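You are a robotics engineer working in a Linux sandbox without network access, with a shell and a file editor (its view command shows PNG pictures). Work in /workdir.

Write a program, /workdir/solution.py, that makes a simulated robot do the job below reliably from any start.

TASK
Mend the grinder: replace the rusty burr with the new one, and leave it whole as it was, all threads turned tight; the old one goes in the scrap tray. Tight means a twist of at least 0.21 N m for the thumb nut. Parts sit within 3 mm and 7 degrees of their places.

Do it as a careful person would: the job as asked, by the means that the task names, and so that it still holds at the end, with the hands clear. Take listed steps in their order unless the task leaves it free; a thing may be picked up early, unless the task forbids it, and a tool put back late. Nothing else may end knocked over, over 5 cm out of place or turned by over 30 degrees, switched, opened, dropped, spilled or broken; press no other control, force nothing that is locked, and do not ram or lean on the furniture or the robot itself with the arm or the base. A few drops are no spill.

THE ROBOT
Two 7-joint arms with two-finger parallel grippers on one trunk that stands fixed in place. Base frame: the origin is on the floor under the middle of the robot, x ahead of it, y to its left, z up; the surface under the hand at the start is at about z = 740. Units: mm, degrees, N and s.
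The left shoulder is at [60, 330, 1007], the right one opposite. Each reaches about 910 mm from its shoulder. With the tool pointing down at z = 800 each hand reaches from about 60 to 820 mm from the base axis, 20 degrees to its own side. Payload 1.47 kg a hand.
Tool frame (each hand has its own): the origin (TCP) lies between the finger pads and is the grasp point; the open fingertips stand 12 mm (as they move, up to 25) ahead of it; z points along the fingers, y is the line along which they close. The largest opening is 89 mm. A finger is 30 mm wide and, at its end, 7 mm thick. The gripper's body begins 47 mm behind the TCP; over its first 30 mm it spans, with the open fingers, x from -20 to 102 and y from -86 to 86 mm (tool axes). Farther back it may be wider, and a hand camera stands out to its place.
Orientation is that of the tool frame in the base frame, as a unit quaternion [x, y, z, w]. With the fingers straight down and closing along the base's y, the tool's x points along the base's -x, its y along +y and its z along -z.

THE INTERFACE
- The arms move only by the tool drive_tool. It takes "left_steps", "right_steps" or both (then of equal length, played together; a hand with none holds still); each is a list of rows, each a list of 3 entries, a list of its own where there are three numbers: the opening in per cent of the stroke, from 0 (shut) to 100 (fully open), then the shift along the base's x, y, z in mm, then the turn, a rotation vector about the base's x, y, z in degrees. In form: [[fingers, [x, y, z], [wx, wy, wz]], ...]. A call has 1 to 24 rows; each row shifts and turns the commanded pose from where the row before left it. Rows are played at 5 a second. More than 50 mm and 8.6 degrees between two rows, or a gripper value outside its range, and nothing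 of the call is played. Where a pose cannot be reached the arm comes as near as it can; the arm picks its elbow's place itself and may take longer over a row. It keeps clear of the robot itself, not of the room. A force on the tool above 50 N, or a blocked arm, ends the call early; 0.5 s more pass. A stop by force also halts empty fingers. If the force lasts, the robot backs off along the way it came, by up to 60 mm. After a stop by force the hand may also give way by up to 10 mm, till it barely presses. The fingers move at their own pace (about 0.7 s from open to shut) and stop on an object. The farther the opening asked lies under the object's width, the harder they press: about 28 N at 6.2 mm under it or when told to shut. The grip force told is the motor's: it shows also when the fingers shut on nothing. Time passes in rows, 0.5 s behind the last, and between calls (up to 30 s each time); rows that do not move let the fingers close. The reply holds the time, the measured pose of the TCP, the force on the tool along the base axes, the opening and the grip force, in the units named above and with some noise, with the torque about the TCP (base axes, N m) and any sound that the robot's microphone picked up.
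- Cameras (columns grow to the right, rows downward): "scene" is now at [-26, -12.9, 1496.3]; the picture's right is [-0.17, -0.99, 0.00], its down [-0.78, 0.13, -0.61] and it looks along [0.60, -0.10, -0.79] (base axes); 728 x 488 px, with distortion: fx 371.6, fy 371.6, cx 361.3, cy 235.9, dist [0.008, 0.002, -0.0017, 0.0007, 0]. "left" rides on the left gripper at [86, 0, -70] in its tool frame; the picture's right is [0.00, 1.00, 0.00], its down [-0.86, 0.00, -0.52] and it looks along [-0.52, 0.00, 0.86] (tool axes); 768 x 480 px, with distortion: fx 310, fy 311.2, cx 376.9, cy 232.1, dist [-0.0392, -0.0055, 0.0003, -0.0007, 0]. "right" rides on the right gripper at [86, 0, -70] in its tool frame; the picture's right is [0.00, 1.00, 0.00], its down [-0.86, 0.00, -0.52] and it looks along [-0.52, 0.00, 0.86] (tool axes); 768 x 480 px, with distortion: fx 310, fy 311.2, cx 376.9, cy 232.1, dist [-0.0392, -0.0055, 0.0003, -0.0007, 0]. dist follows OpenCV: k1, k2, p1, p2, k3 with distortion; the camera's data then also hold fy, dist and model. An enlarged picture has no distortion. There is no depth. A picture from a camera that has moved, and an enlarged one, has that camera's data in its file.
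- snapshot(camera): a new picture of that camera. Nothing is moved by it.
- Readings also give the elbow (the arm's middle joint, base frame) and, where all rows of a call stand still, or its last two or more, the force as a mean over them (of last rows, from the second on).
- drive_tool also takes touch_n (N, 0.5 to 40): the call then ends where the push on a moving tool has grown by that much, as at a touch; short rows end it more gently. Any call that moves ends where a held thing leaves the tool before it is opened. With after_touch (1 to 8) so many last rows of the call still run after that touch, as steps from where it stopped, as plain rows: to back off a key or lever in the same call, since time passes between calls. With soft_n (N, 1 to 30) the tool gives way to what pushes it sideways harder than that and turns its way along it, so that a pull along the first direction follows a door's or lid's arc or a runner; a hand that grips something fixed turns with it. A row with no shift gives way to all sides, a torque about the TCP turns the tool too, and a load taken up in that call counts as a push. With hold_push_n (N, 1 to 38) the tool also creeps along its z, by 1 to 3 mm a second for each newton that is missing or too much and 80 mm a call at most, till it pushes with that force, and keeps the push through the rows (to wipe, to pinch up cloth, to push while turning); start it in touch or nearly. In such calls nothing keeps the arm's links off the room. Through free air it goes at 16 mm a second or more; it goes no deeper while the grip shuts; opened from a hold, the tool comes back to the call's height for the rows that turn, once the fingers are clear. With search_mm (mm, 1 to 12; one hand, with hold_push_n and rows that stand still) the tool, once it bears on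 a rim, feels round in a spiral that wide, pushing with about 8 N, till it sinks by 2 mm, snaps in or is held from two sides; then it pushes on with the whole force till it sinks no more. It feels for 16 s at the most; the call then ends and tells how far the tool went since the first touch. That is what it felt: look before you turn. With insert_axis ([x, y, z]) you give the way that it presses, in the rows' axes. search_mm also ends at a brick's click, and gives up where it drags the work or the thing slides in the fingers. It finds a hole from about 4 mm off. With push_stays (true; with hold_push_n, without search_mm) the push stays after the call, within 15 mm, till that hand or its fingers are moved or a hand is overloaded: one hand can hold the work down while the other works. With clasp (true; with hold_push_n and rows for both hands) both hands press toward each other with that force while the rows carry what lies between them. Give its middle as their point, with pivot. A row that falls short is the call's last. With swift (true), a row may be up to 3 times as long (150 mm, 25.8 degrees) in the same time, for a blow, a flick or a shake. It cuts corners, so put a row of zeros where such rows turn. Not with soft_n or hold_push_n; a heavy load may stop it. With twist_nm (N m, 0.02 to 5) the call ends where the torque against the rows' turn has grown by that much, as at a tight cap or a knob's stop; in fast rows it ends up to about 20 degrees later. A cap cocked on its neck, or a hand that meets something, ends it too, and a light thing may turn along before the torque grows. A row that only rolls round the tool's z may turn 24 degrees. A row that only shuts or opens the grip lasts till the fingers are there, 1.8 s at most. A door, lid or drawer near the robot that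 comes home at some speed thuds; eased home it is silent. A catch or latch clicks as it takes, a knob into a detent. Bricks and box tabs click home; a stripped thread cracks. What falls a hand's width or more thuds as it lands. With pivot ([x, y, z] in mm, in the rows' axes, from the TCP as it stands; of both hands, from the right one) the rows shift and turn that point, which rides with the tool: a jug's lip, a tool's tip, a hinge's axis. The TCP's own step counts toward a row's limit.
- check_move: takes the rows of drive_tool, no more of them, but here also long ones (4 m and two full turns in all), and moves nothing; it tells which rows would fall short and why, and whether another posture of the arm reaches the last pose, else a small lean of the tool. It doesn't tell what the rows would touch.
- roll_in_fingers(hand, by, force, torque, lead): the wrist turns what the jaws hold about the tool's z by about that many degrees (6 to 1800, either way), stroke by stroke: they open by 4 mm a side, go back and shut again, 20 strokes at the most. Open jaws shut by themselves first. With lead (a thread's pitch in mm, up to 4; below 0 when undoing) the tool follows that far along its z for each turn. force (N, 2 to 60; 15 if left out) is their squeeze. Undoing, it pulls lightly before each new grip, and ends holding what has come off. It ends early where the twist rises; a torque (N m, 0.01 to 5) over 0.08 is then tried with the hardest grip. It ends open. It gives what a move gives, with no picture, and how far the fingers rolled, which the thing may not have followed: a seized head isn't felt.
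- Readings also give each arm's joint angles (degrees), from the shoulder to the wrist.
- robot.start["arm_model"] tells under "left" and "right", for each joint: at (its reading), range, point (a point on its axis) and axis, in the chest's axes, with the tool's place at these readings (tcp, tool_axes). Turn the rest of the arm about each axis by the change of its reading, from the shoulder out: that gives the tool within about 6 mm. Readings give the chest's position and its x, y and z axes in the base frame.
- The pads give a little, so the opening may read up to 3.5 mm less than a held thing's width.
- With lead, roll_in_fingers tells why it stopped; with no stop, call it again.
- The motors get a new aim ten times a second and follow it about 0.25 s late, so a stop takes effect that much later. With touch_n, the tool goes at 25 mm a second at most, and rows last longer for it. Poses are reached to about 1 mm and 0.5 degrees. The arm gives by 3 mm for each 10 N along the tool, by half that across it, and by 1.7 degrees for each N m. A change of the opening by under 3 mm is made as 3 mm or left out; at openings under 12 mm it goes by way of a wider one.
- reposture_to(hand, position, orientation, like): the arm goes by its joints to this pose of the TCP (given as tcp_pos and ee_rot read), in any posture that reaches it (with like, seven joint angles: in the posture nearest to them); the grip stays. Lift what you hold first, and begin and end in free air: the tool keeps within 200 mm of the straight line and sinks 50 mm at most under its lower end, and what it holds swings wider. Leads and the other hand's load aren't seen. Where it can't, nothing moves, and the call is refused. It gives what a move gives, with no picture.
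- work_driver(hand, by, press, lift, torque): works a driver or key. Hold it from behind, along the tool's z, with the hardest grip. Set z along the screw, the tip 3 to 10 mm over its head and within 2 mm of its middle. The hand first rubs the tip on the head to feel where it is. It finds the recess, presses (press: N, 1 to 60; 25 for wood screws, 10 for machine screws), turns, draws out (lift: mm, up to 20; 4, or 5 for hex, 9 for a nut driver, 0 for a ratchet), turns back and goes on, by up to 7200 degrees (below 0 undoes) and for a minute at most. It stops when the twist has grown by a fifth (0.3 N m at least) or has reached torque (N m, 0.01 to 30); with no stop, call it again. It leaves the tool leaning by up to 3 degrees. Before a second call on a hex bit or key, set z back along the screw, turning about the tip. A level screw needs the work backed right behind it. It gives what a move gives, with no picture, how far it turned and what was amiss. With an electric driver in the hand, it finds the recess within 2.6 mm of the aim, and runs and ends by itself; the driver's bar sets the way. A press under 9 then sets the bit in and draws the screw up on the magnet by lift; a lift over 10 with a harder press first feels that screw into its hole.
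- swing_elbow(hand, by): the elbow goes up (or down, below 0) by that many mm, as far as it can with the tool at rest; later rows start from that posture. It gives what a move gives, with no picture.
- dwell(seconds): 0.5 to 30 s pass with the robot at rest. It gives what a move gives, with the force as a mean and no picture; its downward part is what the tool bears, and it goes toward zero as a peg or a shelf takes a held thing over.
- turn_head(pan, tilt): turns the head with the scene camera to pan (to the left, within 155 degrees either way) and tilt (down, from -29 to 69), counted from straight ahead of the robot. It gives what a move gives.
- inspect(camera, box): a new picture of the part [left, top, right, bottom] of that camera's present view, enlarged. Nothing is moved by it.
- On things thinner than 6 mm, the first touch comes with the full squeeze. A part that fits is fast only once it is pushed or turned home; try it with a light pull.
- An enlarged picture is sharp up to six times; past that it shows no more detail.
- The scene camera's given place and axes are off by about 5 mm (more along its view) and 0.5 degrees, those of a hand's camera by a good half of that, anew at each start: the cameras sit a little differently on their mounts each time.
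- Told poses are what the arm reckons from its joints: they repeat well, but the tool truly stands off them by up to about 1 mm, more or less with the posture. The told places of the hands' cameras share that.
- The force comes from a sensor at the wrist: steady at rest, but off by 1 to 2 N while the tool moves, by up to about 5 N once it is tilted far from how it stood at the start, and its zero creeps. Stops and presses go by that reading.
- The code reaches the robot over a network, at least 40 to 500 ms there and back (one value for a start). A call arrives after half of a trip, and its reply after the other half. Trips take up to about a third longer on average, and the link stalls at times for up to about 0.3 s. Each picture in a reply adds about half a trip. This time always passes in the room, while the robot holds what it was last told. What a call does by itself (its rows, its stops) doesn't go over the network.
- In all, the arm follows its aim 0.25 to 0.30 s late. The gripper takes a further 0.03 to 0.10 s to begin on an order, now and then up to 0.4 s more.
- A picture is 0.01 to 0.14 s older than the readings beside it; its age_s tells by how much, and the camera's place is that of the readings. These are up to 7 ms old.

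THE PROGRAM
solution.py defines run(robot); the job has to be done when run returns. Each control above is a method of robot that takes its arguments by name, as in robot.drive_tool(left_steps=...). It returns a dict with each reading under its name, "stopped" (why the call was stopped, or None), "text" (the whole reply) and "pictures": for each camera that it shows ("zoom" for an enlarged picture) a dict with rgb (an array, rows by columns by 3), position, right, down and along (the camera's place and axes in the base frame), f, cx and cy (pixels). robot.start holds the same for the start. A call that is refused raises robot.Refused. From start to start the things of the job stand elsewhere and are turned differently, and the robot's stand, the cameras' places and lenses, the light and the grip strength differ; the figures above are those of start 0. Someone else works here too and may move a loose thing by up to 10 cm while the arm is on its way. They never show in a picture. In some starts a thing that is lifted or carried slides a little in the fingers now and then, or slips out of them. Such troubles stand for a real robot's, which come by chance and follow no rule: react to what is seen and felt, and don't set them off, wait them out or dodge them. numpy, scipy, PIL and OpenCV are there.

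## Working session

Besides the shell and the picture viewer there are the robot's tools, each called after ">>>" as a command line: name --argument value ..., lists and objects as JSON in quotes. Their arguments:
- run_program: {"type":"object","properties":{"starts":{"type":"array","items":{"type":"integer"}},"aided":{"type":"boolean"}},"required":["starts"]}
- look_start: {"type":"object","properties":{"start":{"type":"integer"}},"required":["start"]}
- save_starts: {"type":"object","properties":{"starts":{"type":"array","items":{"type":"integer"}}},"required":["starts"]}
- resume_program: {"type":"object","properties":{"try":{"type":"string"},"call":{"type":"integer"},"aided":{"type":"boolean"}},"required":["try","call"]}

Start 0 reads:
time: 0.0
left_tcp_pos: [409.8, 215.6, 1124.4]
left_ee_rot: [-0.001, 1.0, 0.0, 0.0]
left_ft_force: [0.0, 0.0, 0.0]
left_torque: [0.0, 0.0, 0.0]
left_finger_gap: 88.8
left_grip_force: 0.1
left_joint angles: [86.0, -35.2, -46.1, 109.8, -24.7, 95.7, -136.9]
left_elbow: [88.0, 470.9, 1267.0]
right_tcp_pos: [365.3, -140.4, 1093.8]
right_ee_rot: [-0.001, 1.0, 0.0, 0.0]
right_ft_force: [0.0, 0.0, 0.0]
right_torque: [0.0, 0.0, 0.0]
right_finger_gap: 88.8
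right_grip_force: 0.2
right_joint angles: [58.8, -24.8, -20.9, 118.3, -8.6, 85.1, -139.6]
right_elbow: [35.1, -406.9, 1293.9]
chest position: [0.3, -0.0, 1007.1]
chest axes: [[1.0, -0.0002, 0.0], [0.0002, 1.0, 0.0], [0.0, 0.0, 1.0]]
head pan, tilt: [-9.6, 52.2]
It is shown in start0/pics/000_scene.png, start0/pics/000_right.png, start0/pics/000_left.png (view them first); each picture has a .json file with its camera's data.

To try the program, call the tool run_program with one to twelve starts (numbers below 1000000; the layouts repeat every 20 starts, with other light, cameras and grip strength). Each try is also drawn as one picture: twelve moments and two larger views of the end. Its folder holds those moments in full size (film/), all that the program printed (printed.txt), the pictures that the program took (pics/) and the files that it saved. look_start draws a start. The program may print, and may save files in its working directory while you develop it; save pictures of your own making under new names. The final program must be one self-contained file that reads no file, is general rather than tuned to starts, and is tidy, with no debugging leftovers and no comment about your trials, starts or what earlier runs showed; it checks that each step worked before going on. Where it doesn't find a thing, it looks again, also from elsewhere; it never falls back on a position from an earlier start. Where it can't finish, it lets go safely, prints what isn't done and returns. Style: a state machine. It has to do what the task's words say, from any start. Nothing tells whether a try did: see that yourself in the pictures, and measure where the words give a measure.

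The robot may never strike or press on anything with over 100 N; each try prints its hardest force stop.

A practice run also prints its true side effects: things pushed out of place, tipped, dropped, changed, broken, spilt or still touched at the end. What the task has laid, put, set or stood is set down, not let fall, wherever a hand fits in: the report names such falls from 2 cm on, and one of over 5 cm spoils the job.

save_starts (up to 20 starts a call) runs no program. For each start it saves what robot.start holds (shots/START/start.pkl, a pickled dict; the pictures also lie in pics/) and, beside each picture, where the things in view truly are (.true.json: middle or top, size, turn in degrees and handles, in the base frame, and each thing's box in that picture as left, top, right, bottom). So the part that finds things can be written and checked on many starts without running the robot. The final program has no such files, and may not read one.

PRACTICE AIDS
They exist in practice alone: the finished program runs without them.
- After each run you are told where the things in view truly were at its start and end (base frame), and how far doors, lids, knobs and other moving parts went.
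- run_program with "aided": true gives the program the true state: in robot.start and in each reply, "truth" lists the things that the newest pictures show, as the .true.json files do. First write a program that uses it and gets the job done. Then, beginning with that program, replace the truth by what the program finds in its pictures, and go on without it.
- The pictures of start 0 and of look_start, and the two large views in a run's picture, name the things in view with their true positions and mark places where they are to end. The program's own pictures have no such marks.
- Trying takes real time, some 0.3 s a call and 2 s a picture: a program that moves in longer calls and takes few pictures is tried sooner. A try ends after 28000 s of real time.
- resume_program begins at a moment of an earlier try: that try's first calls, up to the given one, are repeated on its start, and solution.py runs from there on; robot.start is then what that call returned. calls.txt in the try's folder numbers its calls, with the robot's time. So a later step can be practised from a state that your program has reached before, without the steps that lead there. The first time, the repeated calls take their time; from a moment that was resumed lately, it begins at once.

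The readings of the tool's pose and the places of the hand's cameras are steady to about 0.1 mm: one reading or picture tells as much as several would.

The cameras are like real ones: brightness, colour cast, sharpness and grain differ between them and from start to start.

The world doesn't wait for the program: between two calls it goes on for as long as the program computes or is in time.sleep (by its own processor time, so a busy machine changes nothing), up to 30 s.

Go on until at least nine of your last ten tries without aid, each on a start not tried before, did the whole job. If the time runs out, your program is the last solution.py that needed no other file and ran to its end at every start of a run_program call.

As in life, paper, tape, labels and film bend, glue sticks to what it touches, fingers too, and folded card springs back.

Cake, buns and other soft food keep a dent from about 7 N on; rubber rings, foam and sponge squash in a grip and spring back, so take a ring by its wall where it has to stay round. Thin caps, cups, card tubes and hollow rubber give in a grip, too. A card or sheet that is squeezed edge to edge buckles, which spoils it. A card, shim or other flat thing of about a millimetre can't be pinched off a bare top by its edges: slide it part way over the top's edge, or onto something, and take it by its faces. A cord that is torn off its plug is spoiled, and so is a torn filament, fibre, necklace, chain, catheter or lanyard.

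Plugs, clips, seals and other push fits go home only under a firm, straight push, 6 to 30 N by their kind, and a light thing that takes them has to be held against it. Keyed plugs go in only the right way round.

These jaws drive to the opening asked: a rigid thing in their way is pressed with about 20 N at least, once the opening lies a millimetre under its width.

```bash
cd /workdir; ls -laR . | head -50; cat start0/pics/*.json; nproc; free -g; python3 -V; pip list 2>/dev/null
```

```text
.:
total 16
drwxr-xr-x  4 agent agent 4096 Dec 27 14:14 .
drwxr-xr-x 22 root  root  4096 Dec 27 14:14 ..
drwxr-xr-x  2 agent agent 4096 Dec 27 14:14 pics
drwxr-xr-x  3 agent agent 4096 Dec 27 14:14 start0

./pics:
total 8
drwxr-xr-x 2 agent agent 4096 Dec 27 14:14 .
drwxr-xr-x 4 agent agent 4096 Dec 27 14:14 ..

./start0:
total 12
drwxr-xr-x 3 agent agent 4096 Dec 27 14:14 .
drwxr-xr-x 4 agent agent 4096 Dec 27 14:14 ..
drwxr-xr-x 2 agent agent 4096 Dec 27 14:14 pics

./start0/pics:
total 1416
drwxr-xr-x 2 agent agent   4096 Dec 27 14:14 .
drwxr-xr-x 3 agent agent   4096 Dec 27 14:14 ..
-rw-r--r-- 1 agent agent    270 Jan  1  1970 000_left.json
-rw-r--r-- 1 agent agent 508766 Jan  1  1970 000_left.png
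-rw-r--r-- 1 agent agent    274 Jan  1  1970 000_right.json
-rw-r--r-- 1 agent agent 474506 Jan  1  1970 000_right.png
-rw-r--r-- 1 agent agent    273 Jan  1  1970 000_scene.json
-rw-r--r-- 1 agent agent 439266 Jan  1  1970 000_scene.png
{"position": [323.6, 214.9, 1194.8], "right": [-0.0032, 1.0, -0.0001], "down": [0.856, 0.0028, 0.517], "along": [0.517, 0.0015, -0.856], "f": 310.0, "cx": 376.9, "cy": 232.1, "fy": 311.2, "dist": [-0.0392, -0.0055, 0.0003, -0.0007, 0], "model": "radial", "age_s": 0.022}{"position": [278.2, -140.7, 1164.1], "right": [-0.0022, 1.0, 0.0005], "down": [0.8564, 0.0017, 0.5164], "along": [0.5164, 0.0016, -0.8564], "f": 310.0, "cx": 376.9, "cy": 232.1, "fy": 311.2, "dist": [-0.0392, -0.0055, 0.0003, -0.0007, 0], "model": "radial", "age_s": 0.028}{"position": [-26.0, -12.9, 1496.3], "right": [-0.1672, -0.9859, 0.0], "down": [-0.7793, 0.1321, -0.6126], "along": [0.6039, -0.1024, -0.7904], "f": 371.6, "cx": 361.3, "cy": 235.9, "fy": 371.6, "dist": [0.008, 0.002, -0.0017, 0.0007, 0], "model": "radial", "age_s": 0.025}2
               total        used        free      shared  buff/cache   available
Mem:               3           0           3           0           0           3
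Swap:              0           0           0
Python 3.13.15
```

View /workdir/start0/pics/000_scene.png

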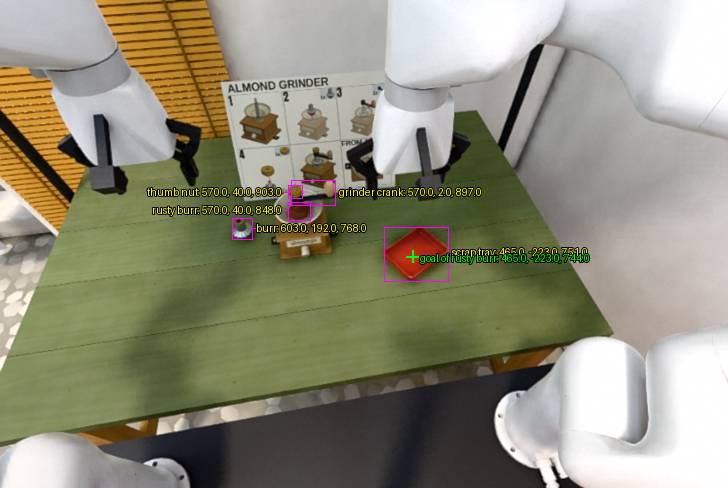

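View /workdir/start0/pics/000_right.png

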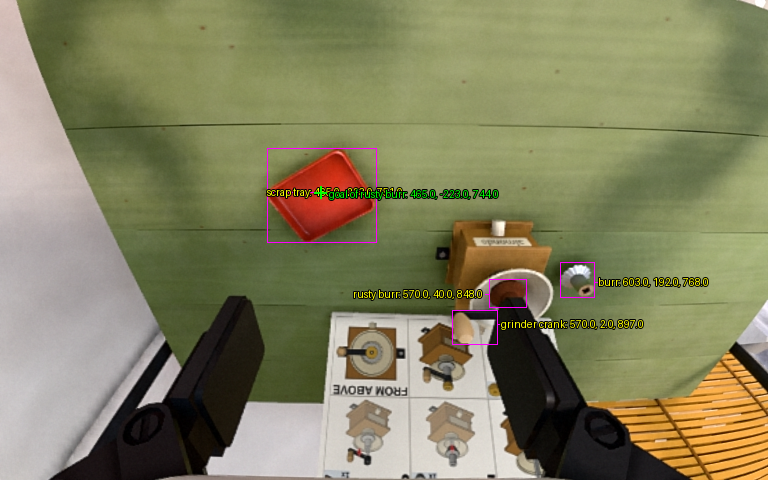

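View /workdir/start0/pics/000_left.png

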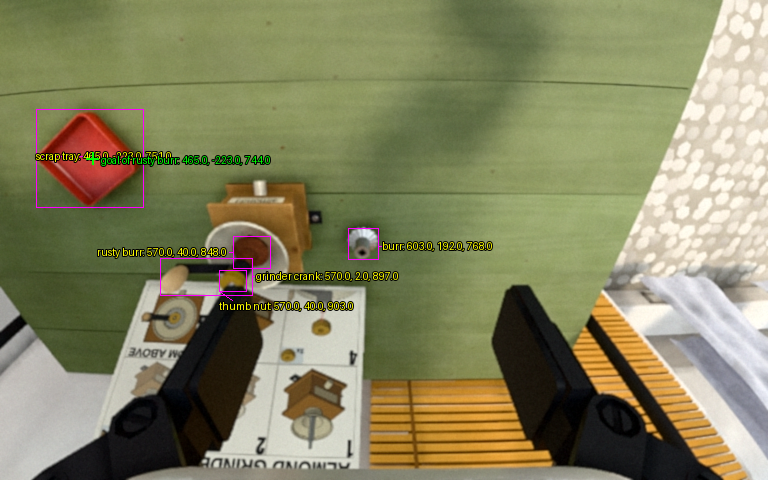

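>>> save_starts --starts '[0,1,2,3,4,5,6,7,8,9,10,11,12,13,14,15,16,17,18,19]'

```text
shots/0: start.pkl, pics/000_scene.true.json, pics/000_right.true.json, pics/000_left.true.json
shots/1: start.pkl, pics/000_scene.true.json, pics/000_right.true.json, pics/000_left.true.json
shots/2: start.pkl, pics/000_scene.true.json, pics/000_right.true.json, pics/000_left.true.json
shots/3: start.pkl, pics/000_scene.true.json, pics/000_right.true.json, pics/000_left.true.json
shots/4: start.pkl, pics/000_scene.true.json, pics/000_right.true.json, pics/000_left.true.json
shots/5: start.pkl, pics/000_scene.true.json, pics/000_right.true.json, pics/000_left.true.json
shots/6: start.pkl, pics/000_scene.true.json, pics/000_right.true.json, pics/000_left.true.json
shots/7: start.pkl, pics/000_scene.true.json, pics/000_right.true.json, pics/000_left.true.json
shots/8: start.pkl, pics/000_scene.true.json, pics/000_right.true.json, pics/000_left.true.json
shots/9: start.pkl, pics/000_scene.true.json, pics/000_right.true.json, pics/000_left.true.json
shots/10: start.pkl, pics/000_scene.true.json, pics/000_right.true.json, pics/000_left.true.json
shots/11: start.pkl, pics/000_scene.true.json, pics/000_right.true.json, pics/000_left.true.json
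shots/12: start.pkl, pics/000_scene.true.json, pics/000_right.true.json, pics/000_left.true.json
shots/13: start.pkl, pics/000_scene.true.json, pics/000_right.true.json, pics/000_left.true.json
shots/14: start.pkl, pics/000_scene.true.json, pics/000_right.true.json, pics/000_left.true.json
shots/15: start.pkl, pics/000_scene.true.json, pics/000_right.true.json, pics/000_left.true.json
shots/16: start.pkl, pics/000_scene.true.json, pics/000_right.true.json, pics/000_left.true.json
shots/17: start.pkl, pics/000_scene.true.json, pics/000_right.true.json, pics/000_left.true.json
shots/18: start.pkl, pics/000_scene.true.json, pics/000_right.true.json, pics/000_left.true.json
shots/19: start.pkl, pics/000_scene.true.json, pics/000_right.true.json, pics/000_left.true.json
```

>>> look_start --start 1

```text
time: 0.0
left_tcp_pos: [370.1, 128.4, 1100.2]
left_ee_rot: [0.0, 1.0, 0.0, 0.0]
left_ft_force: [0.0, 0.0, 0.0]
left_torque: [0.0, 0.0, 0.0]
left_finger_gap: 88.8
left_grip_force: 0.1
left_joint angles: [63.5, -23.1, -23.9, 115.5, -9.1, 85.8, -138.0]
left_elbow: [48.0, 403.1, 1295.0]
right_tcp_pos: [343.7, -187.6, 1115.3]
right_ee_rot: [0.0, 1.0, 0.0, 0.0]
right_ft_force: [0.0, 0.0, 0.0]
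right_torque: [0.0, 0.0, 0.0]
right_finger_gap: 88.8
right_grip_force: 0.1
right_joint angles: [68.1, -35.8, -27.5, 119.9, -15.7, 92.6, -135.6]
right_elbow: [32.0, -463.0, 1272.0]
chest position: [-0.1, 0.1, 1007.1]
chest axes: [[1.0, -0.0002, 0.0], [0.0002, 1.0, 0.0], [0.0, 0.0, 1.0]]
head pan, tilt: [-14.5, 50.9]
pictures: runs/002_start1/pics/000_scene.png, runs/002_start1/pics/000_right.png, runs/002_start1/pics/000_left.png
```

```bash
cd /workdir; cat shots/0/pics/000_scene.true.json; echo; python3 -c "
import pickle,json
s=pickle.load(open('shots/0/start.pkl','rb'))
for k,v in s.items():
    if k=='pictures':
        for c,p in v.items(): print(c,{a:(b if a!='rgb' else b.shape) for a,b in p.items()})
    else: print(k,repr(v))
for i in range(20):
    d={}
    for c in ['scene','left','right']:
        t=json.load(open(f'shots/{i}/pics/000_{c}.true.json'))
        print(i,c,len(t)) if 0 else None
"; python3 -c "import numpy,scipy,cv2,PIL;print(numpy.__version__,scipy.__version__,cv2.__version__,PIL.__version__)"; python3 -c "import matplotlib"
```

```text
{"time_s": 0.0, "things": [{"name": "burr", "centre": [603.0, 192.0, 768.0], "size": [51.0, 51.0, 56.0], "yaw": -52.0, "tilt": 0, "foot_top_z": [740.0, 796.0], "box": [232, 218, 252, 239]}, {"name": "grinder crank", "centre": [570.0, 2.0, 897.0], "size": [101.0, 26.0, 42.0], "yaw": -90.0, "tilt": 0, "foot_top_z": [876.0, 918.0], "box": [291, 180, 335, 205]}, {"name": "thumb nut", "centre": [570.0, 40.0, 903.0], "size": [30.0, 30.0, 15.0], "yaw": -90.0, "tilt": 0, "foot_top_z": [896.0, 911.0], "box": [288, 185, 302, 198]}, {"name": "rusty burr", "centre": [570.0, 40.0, 848.0], "size": [51.0, 51.0, 56.0], "yaw": -90.0, "tilt": 0, "foot_top_z": [820.0, 876.0], "box": [288, 202, 310, 220]}, {"name": "scrap", "top":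 [465.0, -223.0, 744.0], "size": [124.0, 94.0], "yaw": -60.0}, {"name": "scrap tray", "centre": [465.0, -223.0, 751.0], "size": [130.0, 100.0, 22.0], "yaw": -60.0, "tilt": 0, "foot_top_z": [740.0, 762.0], "box": [384, 227, 448, 281]}]}
stopped None
text 'time: 0.0\nleft_tcp_pos: [409.8, 215.6, 1124.4]\nleft_ee_rot: [-0.001, 1.0, 0.0, 0.0]\nleft_ft_force: [0.0, 0.0, 0.0]\nleft_torque: [0.0, 0.0, 0.0]\nleft_finger_gap: 88.8\nleft_grip_force: 0.1\nleft_joint angles: [86.0, -35.2, -46.1, 109.8, -24.7, 95.7, -136.9]\nleft_elbow: [88.0, 470.9, 1267.0]\nright_tcp_pos: [365.3, -140.4, 1093.8]\nright_ee_rot: [-0.001, 1.0, 0.0, 0.0]\nright_ft_force: [0.0, 0.0, 0.0]\nright_torque: [0.0, 0.0, 0.0]\nright_finger_gap: 88.8\nright_grip_force: 0.2\nright_joint angles: [58.8, -24.8, -20.9, 118.3, -8.6, 85.1, -139.6]\nright_elbow: [35.1, -406.9, 1293.9]\nchest position: [0.3, -0.0, 1007.1]\nchest axes: [[1.0, -0.0002, 0.0], [0.0002, 1.0, 0.0], [0.0, 0.0, 1.0]]\nhead pan, tilt: [-9.6, 52.2]'
time 0.0
left_tcp_pos [409.8, 215.6, 1124.4]
left_ee_rot [-0.001, 1.0, 0.0, 0.0]
left_ft_force [0.0, 0.0, 0.0]
left_torque [0.0, 0.0, 0.0]
left_finger_gap 88.8
left_grip_force 0.1
left_joint angles [86.0, -35.2, -46.1, 109.8, -24.7, 95.7, -136.9]
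left_elbow [88.0, 470.9, 1267.0]
right_tcp_pos [365.3, -140.4, 1093.8]
right_ee_rot [-0.001, 1.0, 0.0, 0.0]
right_ft_force [0.0, 0.0, 0.0]
right_torque [0.0, 0.0, 0.0]
right_finger_gap 88.8
right_grip_force 0.2
right_joint angles [58.8, -24.8, -20.9, 118.3, -8.6, 85.1, -139.6]
right_elbow [35.1, -406.9, 1293.9]
chest position [0.3, -0.0, 1007.1]
chest axes [[1.0, -0.0002, 0.0], [0.0002, 1.0, 0.0], [0.0, 0.0, 1.0]]
head pan, tilt [-9.6, 52.2]
scene {'position': array([ -26. ,  -12.9, 1496.3]), 'right': array([-0.1672, -0.9859,  0.    ]), 'down': array([-0.7793,  0.1321, -0.6126]), 'along': array([ 0.6039, -0.1024, -0.7904]), 'f': 371.6, 'cx': 361.3, 'cy': 235.9, 'fy': 371.6, 'dist': array([ 0.008 ,  0.002 , -0.0017,  0.0007,  0.    ]), 'model': 'radial', 'age_s': 0.025, 'rgb': (488, 728, 3)}
right {'position': array([ 278.2, -140.7, 1164.1]), 'right': array([-2.2e-03,  1.0e+00,  5.0e-04]), 'down': array([0.8564, 0.0017, 0.5164]), 'along': array([ 0.5164,  0.0016, -0.8564]), 'f': 310.0, 'cx': 376.9, 'cy': 232.1, 'fy': 311.2, 'dist': array([-0.0392, -0.0055,  0.0003, -0.0007,  0.    ]), 'model': 'radial', 'age_s': 0.028, 'rgb': (480, 768, 3)}
left {'position': array([ 323.6,  214.9, 1194.8]), 'right': array([-3.2e-03,  1.0e+00, -1.0e-04]), 'down': array([0.856 , 0.0028, 0.517 ]), 'along': array([ 0.517 ,  0.0015, -0.856 ]), 'f': 310.0, 'cx': 376.9, 'cy': 232.1, 'fy': 311.2, 'dist': array([-0.0392, -0.0055,  0.0003, -0.0007,  0.    ]), 'model': 'radial', 'age_s': 0.022, 'rgb': (480, 768, 3)}
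arm_model {'left': {'at': [85.97, -35.2, -46.13, 109.78, -24.67, 95.69, -136.89], 'range': [[-175.0, 175.0], [-116.0, 118.0], [-175.0, 175.0], [-3.0, 181.0], [-175.0, 175.0], [-95.0, 178.0], [-175.0, 175.0]], 'point': [[60.0, 330.0, 0.0], [60.0, 330.0, 0.0], [48.1, 498.5, 239.4], [88.0, 471.5, 260.4], [354.2, 267.5, 364.5], [354.2, 267.5, 364.5], [409.8, 215.7, 267.5]], 'axis': [[0.0, 0.0, -1.0], [0.9975, 0.0702, 0.0], [0.0405, -0.5749, -0.8172], [0.6499, 0.6364, -0.4155], [-0.7279, 0.6785, -0.0994], [0.6819, 0.7315, -0.0003], [0.0, 0.0004, 1.0]], 'slides': [False, False, False, False, False, False, False], 'tcp': [409.8, 215.6, 117.7], 'tool_axes': [[-1.0, -0.0021, 0.0], [-0.0021, 1.0, -0.0004], [0.0, -0.0004, -1.0]]}, 'right': {'at': [58.81, -24.78, -20.87, 118.3, -8.61, 85.1, -139.61], 'range': [[-175.0, 175.0], [-116.0, 118.0], [-175.0, 175.0], [-3.0, 181.0], [-175.0, 175.0], [-95.0, 178.0], [-175.0, 175.0]], 'point': [[60.0, -330.0, 0.0], [60.0, -330.0, 0.0], [-3.6, -435.0, 266.0], [35.5, -406.6, 286.6], [307.7, -189.8, 333.6], [307.7, -189.8, 333.6], [365.4, -140.5, 236.6]], 'axis': [[0.0, 0.0, 1.0], [-0.8555, 0.5178, 0.0], [-0.217, -0.3585, 0.908], [-0.6318, 0.7606, 0.1493], [0.7581, 0.6465, -0.0857], [-0.6489, 0.7609, 0.0002], [-0.0003, 0.0, -1.0]], 'slides': [False, False, False, False, False, False, False], 'tcp': [365.4, -140.4, 86.8], 'tool_axes': [[-1.0, -0.0011, 0.0004], [-0.0011, 1.0, 0.0], [-0.0003, 0.0, -1.0]]}}
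2.3.5 1.16.1 4.12.0 12.3.0Traceback (most recent call last):
  File "<string>", line 1, in <module>
    import matplotlib
ModuleNotFoundError: No module named 'matplotlib'
```

```bash
cd /workdir; python3 -c "
import pickle,json
for i in range(20):
    d={}
    for c in ['scene','left','right']:
        t=json.load(open(f'shots/{i}/pics/000_{c}.true.json'))
        for th in t['things']: d[th['name']]=th
    s=pickle.load(open(f'shots/{i}/start.pkl','rb'))
    print(i,s['left_tcp_pos'],s['right_tcp_pos'],s['head pan, tilt'],s['chest position'])
    for n,th in d.items():
        print('    ',n,th.get('centre',th.get('top')),th['size'],th['yaw'],th.get('foot_top_z'))
"
python3 -c "
import cv2,numpy as np
for k in range(0,20,4):
    ims=[cv2.imread(f'/workdir/shots/{i}/pics/000_scene.png') for i in range(k,k+4)]
    cv2.imwrite(f'/tmp/m{k}.png',np.vstack([np.hstack(ims[:2]),np.hstack(ims[2:])]))
"
```

```text
0 [409.8, 215.6, 1124.4] [365.3, -140.4, 1093.8] [-9.6, 52.2] [0.3, -0.0, 1007.1]
     burr [603.0, 192.0, 768.0] [51.0, 51.0, 56.0] -52.0 [740.0, 796.0]
     grinder crank [570.0, 2.0, 897.0] [101.0, 26.0, 42.0] -90.0 [876.0, 918.0]
     thumb nut [570.0, 40.0, 903.0] [30.0, 30.0, 15.0] -90.0 [896.0, 911.0]
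     rusty burr [570.0, 40.0, 848.0] [51.0, 51.0, 56.0] -90.0 [820.0, 876.0]
     scrap [465.0, -223.0, 744.0] [124.0, 94.0] -60.0 None
     scrap tray [465.0, -223.0, 751.0] [130.0, 100.0, 22.0] -60.0 [740.0, 762.0]
1 [370.1, 128.4, 1100.2] [343.7, -187.6, 1115.3] [-14.5, 50.9] [-0.1, 0.1, 1007.1]
     burr [671.0, -85.0, 768.0] [51.0, 51.0, 56.0] 172.0 [740.0, 796.0]
     grinder crank [570.0, 2.0, 897.0] [101.0, 26.0, 42.0] -90.0 [876.0, 918.0]
     thumb nut [570.0, 40.0, 903.0] [30.0, 30.0, 15.0] -90.0 [896.0, 911.0]
     rusty burr [570.0, 40.0, 848.0] [51.0, 51.0, 56.0] -90.0 [820.0, 876.0]
     scrap [543.0, -192.0, 744.0] [124.0, 94.0] -61.0 None
     scrap tray [543.0, -192.0, 751.0] [130.0, 100.0, 22.0] -61.0 [740.0, 762.0]
2 [366.1, 137.8, 1138.7] [340.6, -193.9, 1201.3] [-12.9, 54.6] [0.0, -0.3, 1007.2]
     burr [429.0, -16.0, 768.0] [51.0, 51.0, 56.0] -110.0 [740.0, 796.0]
     grinder crank [570.0, 2.0, 897.0] [101.0, 26.0, 42.0] -90.0 [876.0, 918.0]
     thumb nut [570.0, 40.0, 903.0] [30.0, 30.0, 15.0] -90.0 [896.0, 911.0]
     rusty burr [570.0, 40.0, 848.0] [51.0, 51.0, 56.0] -90.0 [820.0, 876.0]
     scrap [621.0, -228.0, 744.0] [124.0, 94.0] -90.0 None
3 [367.7, 133.8, 1150.7] [349.2, -176.1, 1153.0] [-13.8, 55.2] [0.1, -0.0, 1007.1]
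     burr [380.0, 56.0, 768.0] [51.0, 51.0, 56.0] 151.0 [740.0, 796.0]
     grinder crank [570.0, 2.0, 897.0] [101.0, 26.0, 42.0] -90.0 [876.0, 918.0]
     thumb nut [570.0, 40.0, 903.0] [30.0, 30.0, 15.0] -90.0 [896.0, 911.0]
     rusty burr [570.0, 40.0, 848.0] [51.0, 51.0, 56.0] -90.0 [820.0, 876.0]
     scrap [633.0, -221.0, 744.0] [124.0, 94.0] -57.0 None
4 [364.7, 141.6, 1108.0] [365.5, -140.4, 1108.4] [-3.1, 50.9] [-0.1, -0.1, 1006.9]
     burr [520.0, 227.0, 768.0] [51.0, 51.0, 56.0] 56.0 [740.0, 796.0]
     grinder crank [570.0, 2.0, 897.0] [101.0, 26.0, 42.0] -90.0 [876.0, 918.0]
     thumb nut [570.0, 40.0, 903.0] [30.0, 30.0, 15.0] -90.0 [896.0, 911.0]
     rusty burr [570.0, 40.0, 848.0] [51.0, 51.0, 56.0] -90.0 [820.0, 876.0]
     scrap [489.0, -161.0, 744.0] [124.0, 94.0] -80.0 None
     scrap tray [489.0, -161.0, 751.0] [130.0, 100.0, 22.0] -80.0 [740.0, 762.0]
5 [346.9, 180.1, 1174.6] [373.3, -119.1, 1172.3] [-4.1, 50.7] [0.0, -0.0, 1007.0]
     burr [622.0, 189.0, 768.0] [51.0, 51.0, 56.0] -166.0 [740.0, 796.0]
     grinder crank [570.0, 2.0, 897.0] [101.0, 26.0, 42.0] -90.0 [876.0, 918.0]
     thumb nut [570.0, 40.0, 903.0] [30.0, 30.0, 15.0] -90.0 [896.0, 911.0]
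     rusty burr [570.0, 40.0, 848.0] [51.0, 51.0, 56.0] -90.0 [820.0, 876.0]
     scrap [499.0, -178.0, 744.0] [124.0, 94.0] -81.0 None
     scrap tray [499.0, -178.0, 751.0] [130.0, 100.0, 22.0] -81.0 [740.0, 762.0]
6 [356.1, 161.0, 1175.9] [373.1, -118.4, 1177.5] [-5.4, 51.0] [0.1, -0.0, 1007.2]
     burr [645.0, 174.0, 768.0] [51.0, 51.0, 56.0] -82.0 [740.0, 796.0]
     grinder crank [570.0, 2.0, 897.0] [101.0, 26.0, 42.0] -90.0 [876.0, 918.0]
     thumb nut [570.0, 40.0, 903.0] [30.0, 30.0, 15.0] -90.0 [896.0, 911.0]
     rusty burr [570.0, 40.0, 848.0] [51.0, 51.0, 56.0] -90.0 [820.0, 876.0]
     scrap [475.0, -134.0, 744.0] [124.0, 94.0] -85.0 None
     scrap tray [475.0, -134.0, 751.0] [130.0, 100.0, 22.0] -85.0 [740.0, 762.0]
7 [367.9, 135.1, 1129.6] [355.5, -163.7, 1129.5] [5.4, 49.3] [-0.0, -0.1, 1007.2]
     burr [535.0, 191.0, 768.0] [51.0, 51.0, 56.0] -89.0 [740.0, 796.0]
     grinder crank [570.0, 2.0, 897.0] [101.0, 26.0, 42.0] -90.0 [876.0, 918.0]
     thumb nut [570.0, 40.0, 903.0] [30.0, 30.0, 15.0] -90.0 [896.0, 911.0]
     rusty burr [570.0, 40.0, 848.0] [51.0, 51.0, 56.0] -90.0 [820.0, 876.0]
     scrap [619.0, -183.0, 744.0] [124.0, 94.0] -97.0 None
8 [373.1, 117.2, 1113.9] [354.6, -167.7, 1144.4] [0.8, 51.6] [-0.1, 0.2, 1007.0]
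     burr [613.0, 146.0, 768.0] [51.0, 51.0, 56.0] 47.0 [740.0, 796.0]
     grinder crank [570.0, -48.0, 897.0] [101.0, 26.0, 42.0] -90.0 [876.0, 918.0]
     thumb nut [570.0, -10.0, 903.0] [30.0, 30.0, 15.0] -90.0 [896.0, 911.0]
     rusty burr [570.0, -10.0, 848.0] [51.0, 51.0, 56.0] -90.0 [820.0, 876.0]
     scrap [481.0, -190.0, 744.0] [124.0, 94.0] -103.0 None
     scrap tray [481.0, -190.0, 751.0] [130.0, 100.0, 22.0] -103.0 [740.0, 762.0]
9 [365.9, 137.8, 1114.7] [332.2, -207.8, 1158.9] [-4.9, 49.4] [-0.1, 0.1, 1006.8]
     burr [521.0, 151.0, 768.0] [51.0, 51.0, 56.0] -123.0 [740.0, 796.0]
     grinder crank [570.0, -98.0, 897.0] [101.0, 26.0, 42.0] -90.0 [876.0, 918.0]
     thumb nut [570.0, -60.0, 903.0] [30.0, 30.0, 15.0] -90.0 [896.0, 911.0]
     rusty burr [570.0, -60.0, 848.0] [51.0, 51.0, 56.0] -90.0 [820.0, 876.0]
     scrap [558.0, -234.0, 744.0] [124.0, 94.0] -72.0 None
10 [376.4, 108.4, 1199.8] [349.2, -176.2, 1163.2] [-17.5, 51.5] [0.0, -0.0, 1006.9]
     burr [594.0, 90.0, 768.0] [51.0, 51.0, 56.0] -133.0 [740.0, 796.0]
     grinder crank [570.0, -98.0, 897.0] [101.0, 26.0, 42.0] -90.0 [876.0, 918.0]
     thumb nut [570.0, -60.0, 903.0] [30.0, 30.0, 15.0] -90.0 [896.0, 911.0]
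     rusty burr [570.0, -60.0, 848.0] [51.0, 51.0, 56.0] -90.0 [820.0, 876.0]
     scrap [498.0, -318.0, 744.0] [124.0, 94.0] -103.0 None
11 [376.6, 106.3, 1132.0] [420.4, -254.0, 1122.8] [-11.0, 50.1] [0.0, -0.0, 1007.1]
     burr [528.0, 78.0, 768.0] [51.0, 51.0, 56.0] -138.0 [740.0, 796.0]
     grinder crank [570.0, -98.0, 897.0] [101.0, 26.0, 42.0] -90.0 [876.0, 918.0]
     thumb nut [570.0, -60.0, 903.0] [30.0, 30.0, 15.0] -90.0 [896.0, 911.0]
     rusty burr [570.0, -60.0, 848.0] [51.0, 51.0, 56.0] -90.0 [820.0, 876.0]
     scrap [568.0, -288.0, 744.0] [124.0, 94.0] -106.0 None
     scrap tray [568.0, -288.0, 751.0] [130.0, 100.0, 22.0] -106.0 [740.0, 762.0]
12 [352.7, 171.2, 1183.1] [372.7, -120.9, 1109.2] [5.1, 53.3] [0.1, 0.2, 1006.9]
     burr [379.0, 108.0, 768.0] [51.0, 51.0, 56.0] 156.0 [740.0, 796.0]
     grinder crank [570.0, 2.0, 897.0] [101.0, 26.0, 42.0] -90.0 [876.0, 918.0]
     thumb nut [570.0, 40.0, 903.0] [30.0, 30.0, 15.0] -90.0 [896.0, 911.0]
     rusty burr [570.0, 40.0, 848.0] [51.0, 51.0, 56.0] -90.0 [820.0, 876.0]
     scrap [578.0, -198.0, 744.0] [124.0, 94.0] -88.0 None
     scrap tray [578.0, -198.0, 751.0] [130.0, 100.0, 22.0] -88.0 [740.0, 762.0]
13 [371.1, 125.0, 1147.8] [324.1, -219.9, 1189.0] [-2.3, 48.2] [0.0, -0.1, 1007.0]
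     burr [563.0, 153.0, 768.0] [51.0, 51.0, 56.0] 87.0 [740.0, 796.0]
     grinder crank [570.0, -98.0, 897.0] [101.0, 26.0, 42.0] -90.0 [876.0, 918.0]
     thumb nut [570.0, -60.0, 903.0] [30.0, 30.0, 15.0] -90.0 [896.0, 911.0]
     rusty burr [570.0, -60.0, 848.0] [51.0, 51.0, 56.0] -90.0 [820.0, 876.0]
     scrap [579.0, -238.0, 744.0] [124.0, 94.0] -105.0 None
14 [376.5, 105.1, 1178.8] [394.4, -241.9, 1094.0] [-1.8, 51.3] [-0.0, 0.0, 1007.1]
     burr [432.0, 88.0, 768.0] [51.0, 51.0, 56.0] -158.0 [740.0, 796.0]
     grinder crank [570.0, -48.0, 897.0] [101.0, 26.0, 42.0] -90.0 [876.0, 918.0]
     thumb nut [570.0, -10.0, 903.0] [30.0, 30.0, 15.0] -90.0 [896.0, 911.0]
     rusty burr [570.0, -10.0, 848.0] [51.0, 51.0, 56.0] -90.0 [820.0, 876.0]
     scrap [657.0, -181.0, 744.0] [124.0, 94.0] -94.0 None
     scrap tray [657.0, -181.0, 751.0] [130.0, 100.0, 22.0] -94.0 [740.0, 762.0]
15 [372.5, 121.1, 1124.0] [366.1, -139.7, 1160.6] [-13.2, 54.7] [0.2, -0.0, 1007.1]
     burr [422.0, 19.0, 768.0] [51.0, 51.0, 56.0] -28.0 [740.0, 796.0]
     grinder crank [570.0, 2.0, 897.0] [101.0, 26.0, 42.0] -90.0 [876.0, 918.0]
     thumb nut [570.0, 40.0, 903.0] [30.0, 30.0, 15.0] -90.0 [896.0, 911.0]
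     rusty burr [570.0, 40.0, 848.0] [51.0, 51.0, 56.0] -90.0 [820.0, 876.0]
     scrap [547.0, -199.0, 744.0] [124.0, 94.0] -123.0 None
16 [337.5, 198.3, 1153.5] [368.7, -131.6, 1097.8] [1.7, 48.5] [-0.1, -0.1, 1007.0]
     burr [540.0, 262.0, 768.0] [51.0, 51.0, 56.0] 22.0 [740.0, 796.0]
     grinder crank [570.0, 2.0, 897.0] [101.0, 26.0, 42.0] -90.0 [876.0, 918.0]
     thumb nut [570.0, 40.0, 903.0] [30.0, 30.0, 15.0] -90.0 [896.0, 911.0]
     rusty burr [570.0, 40.0, 848.0] [51.0, 51.0, 56.0] -90.0 [820.0, 876.0]
     scrap [610.0, -158.0, 744.0] [124.0, 94.0] -53.0 None
     scrap tray [610.0, -158.0, 751.0] [130.0, 100.0, 22.0] -53.0 [740.0, 762.0]
17 [354.4, 168.3, 1171.2] [370.1, -125.8, 1133.0] [-4.6, 50.3] [-0.1, 0.2, 1006.8]
     burr [549.0, 224.0, 768.0] [51.0, 51.0, 56.0] -89.0 [740.0, 796.0]
     grinder crank [570.0, 2.0, 897.0] [101.0, 26.0, 42.0] -90.0 [876.0, 918.0]
     thumb nut [570.0, 40.0, 903.0] [30.0, 30.0, 15.0] -90.0 [896.0, 911.0]
     rusty burr [570.0, 40.0, 848.0] [51.0, 51.0, 56.0] -90.0 [820.0, 876.0]
     scrap [632.0, -228.0, 744.0] [124.0, 94.0] -105.0 None
18 [393.7, 243.1, 1094.5] [381.5, -86.1, 1133.9] [5.0, 47.5] [-0.0, -0.1, 1006.9]
     burr [621.0, 328.0, 768.0] [51.0, 51.0, 56.0] 22.0 [740.0, 796.0]
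     grinder crank [570.0, 52.0, 897.0] [101.0, 26.0, 42.0] -90.0 [876.0, 918.0]
     thumb nut [570.0, 90.0, 903.0] [30.0, 30.0, 15.0] -90.0 [896.0, 911.0]
     rusty burr [570.0, 90.0, 848.0] [51.0, 51.0, 56.0] -90.0 [820.0, 876.0]
     scrap [611.0, -83.0, 744.0] [124.0, 94.0] -86.0 None
19 [378.9, 100.8, 1158.3] [374.3, -272.3, 1120.8] [-9.0, 59.5] [-0.0, -0.0, 1007.0]
     burr [465.0, 49.0, 768.0] [51.0, 51.0, 56.0] 6.0 [740.0, 796.0]
     grinder crank [570.0, -98.0, 897.0] [101.0, 26.0, 42.0] -90.0 [876.0, 918.0]
     thumb nut [570.0, -60.0, 903.0] [30.0, 30.0, 15.0] -90.0 [896.0, 911.0]
     rusty burr [570.0, -60.0, 848.0] [51.0, 51.0, 56.0] -90.0 [820.0, 876.0]
     scrap [501.0, -217.0, 744.0] [124.0, 94.0] -100.0 None
     scrap tray [501.0, -217.0, 751.0] [130.0, 100.0, 22.0] -100.0 [740.0, 762.0]
```

View /tmp/m0.png

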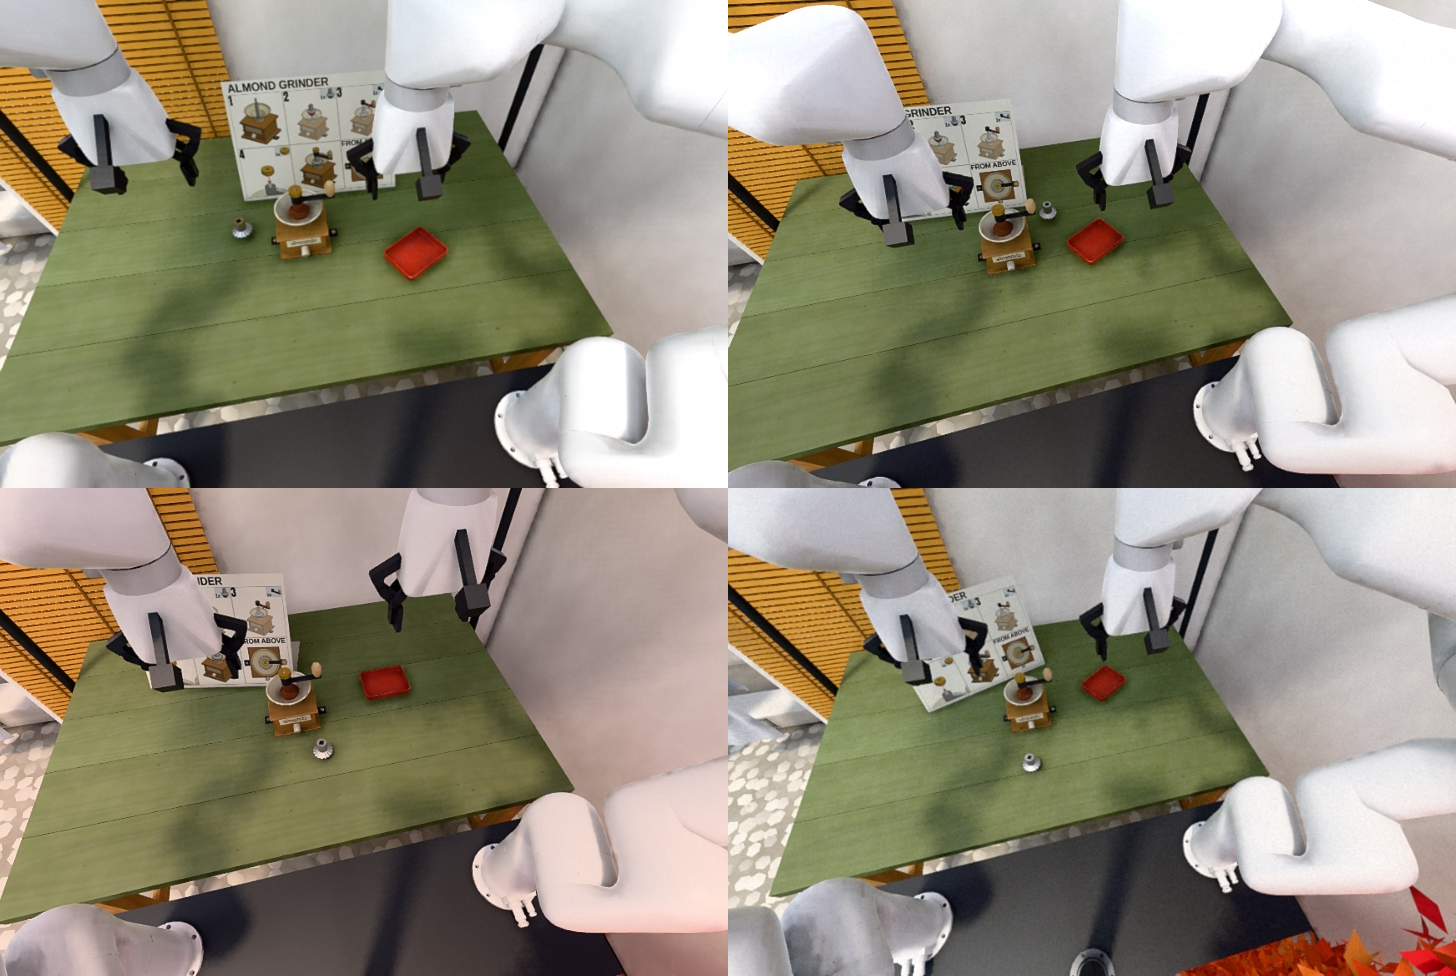

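```bash
cd /workdir; mkdir -p dev; cat > dev/lib.py <<'EOF'
import numpy as np, cv2, pickle
from scipy.spatial.transform import Rotation as Rot
DOWN = Rot.from_quat([0,1,0,0])
def down(yaw=0., ): return Rot.from_euler('z',yaw,degrees=True)*DOWN
class H:
    def __init__(s, robot):
        s.r=robot; s.last=robot.start; s.open={'left':100,'right':100}
    def pos(s,h): return np.array(s.last[h+'_tcp_pos'],float)
    def rot(s,h): return Rot.from_quat(s.last[h+'_ee_rot'])
    def call(s,name,**k):
        s.last=getattr(s.r,name)(**k); return s.last
    def move(s,h,p=None,R=None,op=None,step=40,**k):
        if op is not None: s.open[h]=op
        d=np.zeros(3) if p is None else np.array(p,float)-s.pos(h)
        w=np.zeros(3) if R is None else (R*s.rot(h).inv()).as_rotvec(degrees=True)
        n=int(max(1,np.ceil(np.linalg.norm(d)/step),np.ceil(np.linalg.norm(w)/8)))
        rows=[[s.open[h],(d/n).tolist(),(w/n).tolist()]]*n
        for i in range(0,n,24):
            r=s.call('drive_tool',**{h+'_steps':rows[i:i+24]},**k)
            if r['stopped']: print('STOP',r['stopped']); break
        return r
    def show(s,h,tag=''):
        r=s.last
        print(tag,'t',r['time'],h,r[h+'_tcp_pos'],np.round((s.rot(h)*DOWN.inv()).as_euler('zyx',degrees=True),1),'F',r[h+'_ft_force'],'T',r[h+'_torque'],'gap',r[h+'_finger_gap'],r[h+'_grip_force'],'J',r[h+'_joint angles'],'stop',r['stopped'])
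EOF
cat dev/lib.py > solution.py; cat >> solution.py <<'EOF'
def run(robot):
    h=H(robot)
    print(robot.start.get('truth'))
    r=h.move('right',[350,-350,1100]); print(r['text']); print(r.keys(), r['pictures'].keys())
    h.move('left',[350,400,1100])
    r=robot.inspect(camera='scene',box=[210,65,410,205]); print(r['text']); print({k:v for k,v in r['pictures']['zoom'].items() if k!='rgb'})
    robot.inspect(camera='scene',box=[255,170,355,270])
    h.move('left',[600,100,1050],down(0))
    robot.snapshot(camera='left')
    h.move('left',[570,40,960],down(0))
    robot.snapshot(camera='left')
    r=robot.inspect(camera='left',box=[277,100,477,330]);print(r['text']); print({k:v for k,v in r['pictures']['zoom'].items() if k!='rgb'})
    h.move('left',[520,40,1000],Rot.from_euler('y',-40,degrees=True)*DOWN)
    robot.snapshot(camera='left')
    h.show('left')
    h.move('left',[500,40,900],Rot.from_euler('y',-50,degrees=True)*DOWN)
    robot.snapshot(camera='left')
    h.show('left')
    h.move('left',[500,40,1000],DOWN)
    h.move('left',[603,192,1000],DOWN)
    h.move('left',[603,192,850],DOWN)
    robot.snapshot(camera='left')
    r=robot.inspect(camera='left',box=[277,100,477,330])
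EOF
```

```text
(no output)
```

>>> run_program --starts '[0]' --aided true

```text
start 0: the program ran to its end; ended at 25 s after 18 calls; force stops 0; side effects: none; picture: runs/003_start0/film.png
truly, at the start (base frame, mm): burr middle [603.0, 192.0, 768.0], turned -52.0 degrees; grinder crank middle [570.0, 2.0, 897.0], turned -90.0 degrees; thumb nut middle [570.0, 40.0, 903.0], turned -90.0 degrees; rusty burr middle [570.0, 40.0, 848.0], turned -90.0 degrees; scrap top [465.0, -223.0, 744.0], turned -60.0 degrees; scrap tray middle [465.0, -223.0, 751.0], turned -60.0 degrees
truly, at the end (base frame, mm): burr middle [603.0, 192.0, 768.0], turned -52.0 degrees; grinder crank middle [570.0, 2.0, 897.0], turned -90.0 degrees; thumb nut middle [570.0, 40.0, 903.0], turned -90.0 degrees; rusty burr middle [570.0, 40.0, 848.0], turned -90.0 degrees; scrap top [465.0, -223.0, 744.0], turned -60.0 degrees; leaflet middle [808.0, -21.0, 873.0], turned -92.0 degrees; scrap tray middle [465.0, -223.0, 751.0], turned -60.0 degrees
'name': 'rusty burr', 'centre': [570.0, 40.0, 848.0], 'size': [51.0, 51.0, 56.0], 'yaw': -90.0, 'tilt': 0, 'foot_top_z': [820.0, 876.0]}, {'name': 'scrap', 'top': [465.0, -223.0, 744.0], 'size': [124.0, 94.0], 'yaw': -60.0}, {'name': 'scrap tray', 'centre': [465.0, -223.0, 751.0], 'size': [130.0, 100.0, 22.0], 'yaw': -60.0, 'tilt': 0, 'foot_top_z': [740.0, 762.0]}]
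time: 2.0
left_tcp_pos: [409.8, 215.8, 1124.4]
left_ee_rot: [-0.001, 1.0, 0.0, 0.0]
left_ft_force: [0.1, 0.3, 0.0]
left_torque: [-0.04, 0.01, 0.0]
left_finger_gap: 88.8
left_grip_force: 0.0
left_joint angles: [86.0, -35.2, -46.1, 109.8, -24.7, 95.7, -136.9]
left_elbow: [88.0, 470.9, 1267.0]
right_tcp_pos: [349.2, -349.8, 1099.3]
right_ee_rot: [-0.001, 1.0, 0.002, 0.0]
right_ft_force: [0.0, 0.1, 0.1]
right_torque: [0.0, 0.01, 0.0]
right_finger_gap: 88.8
right_grip_force: 0.0
right_joint angles: [47.5, -46.0, -31.3, 125.8, -21.9, 95.2, -157.6]
right_elbow: [-41.2, -481.1, 1242.9]
right joints allow a turn about the tool's z of: [360.0, -80.0]
chest position: [0.3, 0.1, 1007.1]
chest axes: [[1.0, 0.0, 0.0], [0.0, 1.0, -0.0001], [0.0, 0.0001, 1.0]]
head pan, tilt: [-9.6, 52.2]
dict_keys(['stopped', 'text', 'time', 'left_tcp_pos', 'left_ee_rot', 'left_ft_force', 'left_torque', 'left_finger_gap', 'left_grip_force', 'left_joint angles', 'left_elbow', 'right_tcp_pos', 'right_ee_rot', 'right_ft_force', 'right_torque', 'right_finger_gap', 'right_grip_force', 'right_joint angles', 'right_elbow', "right joints allow a turn about the tool's z of", 'chest position', 'chest axes', 'head pan, tilt', 'truth', 'pictures']) dict_keys([])
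3.48 times; it has an f, cx and cy of its own
{'position': array([ -26. ,  -12.9, 1496.3]), 'right': array([-0.167, -0.986,  0.   ]), 'down': array([-0.7793,  0.132 , -0.6126]), 'along': array([ 0.604 , -0.1023, -0.7904]), 'f': 1293.5, 'cx': 542.3, 'cy': 592.4, 'age_s': 0.014}
2.07 times; it has an f, cx and cy of its own
{'position': array([ 483.8,   40.7, 1029.4]), 'right': array([0.0036, 1.    , 0.0021]), 'down': array([ 0.8576, -0.0041,  0.5143]), 'along': array([ 0.5143,  0.    , -0.8576]), 'f': 642.2, 'cx': 383.5, 'cy': 276.1, 'age_s': 0.024}
 t 15.0 left [520.7, 39.4, 1000.7] [  0.  -39.9  -0.2] F [-0.5, -0.3, 0.5] T [0.03, 0.01, 0.03] gap 88.8 0.0 J [112.2, -12.6, -70.8, 126.3, -62.0, 40.6, -98.1] stop None
 t 17.1 left [500.2, 40.2, 899.5] [ -0.1 -50.1  -0.2] F [-0.7, -0.5, 0.5] T [0.04, 0.02, 0.05] gap 88.8 0.0 J [108.5, 12.3, -72.5, 134.9, -88.1, 18.3, -58.2] stop None
```

```bash
cd /workdir; ls -R runs/003_start0; cat runs/003_start0/calls.txt
```

```text
runs/003_start0:
calls.txt
film
film.png
pics
printed.txt
solution.py

runs/003_start0/film:
00_0s.png
01_0s.png
02_5s.png
03_5s.png
04_11s.png
05_11s.png
06_17s.png
07_17s.png
08_23s.png
09_23s.png
10_25s.png
11_25s.png

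runs/003_start0/pics:
000_left.json
000_left.png
000_right.json
000_right.png
000_scene.json
000_scene.png
003_zoom.json
003_zoom.png
004_zoom.json
004_zoom.png
007_left.json
007_left.png
010_left.json
010_left.png
011_zoom.json
011_zoom.png
013_left.json
013_left.png
016_left.json
016_left.png
021_left.json
021_left.png
022_zoom.json
022_zoom.png
1 2.0 s drive_tool
2 4.6 s drive_tool
3 4.9 s inspect
4 5.4 s inspect
5 9.2 s drive_tool
6 9.5 s snapshot
7 11.2 s drive_tool
8 11.5 s snapshot
9 12.0 s inspect
10 15.0 s drive_tool
11 15.3 s snapshot
12 17.1 s drive_tool
13 17.4 s snapshot
14 19.8 s drive_tool
15 22.5 s drive_tool
16 24.2 s drive_tool
17 24.5 s snapshot
18 24.9 s inspect
```

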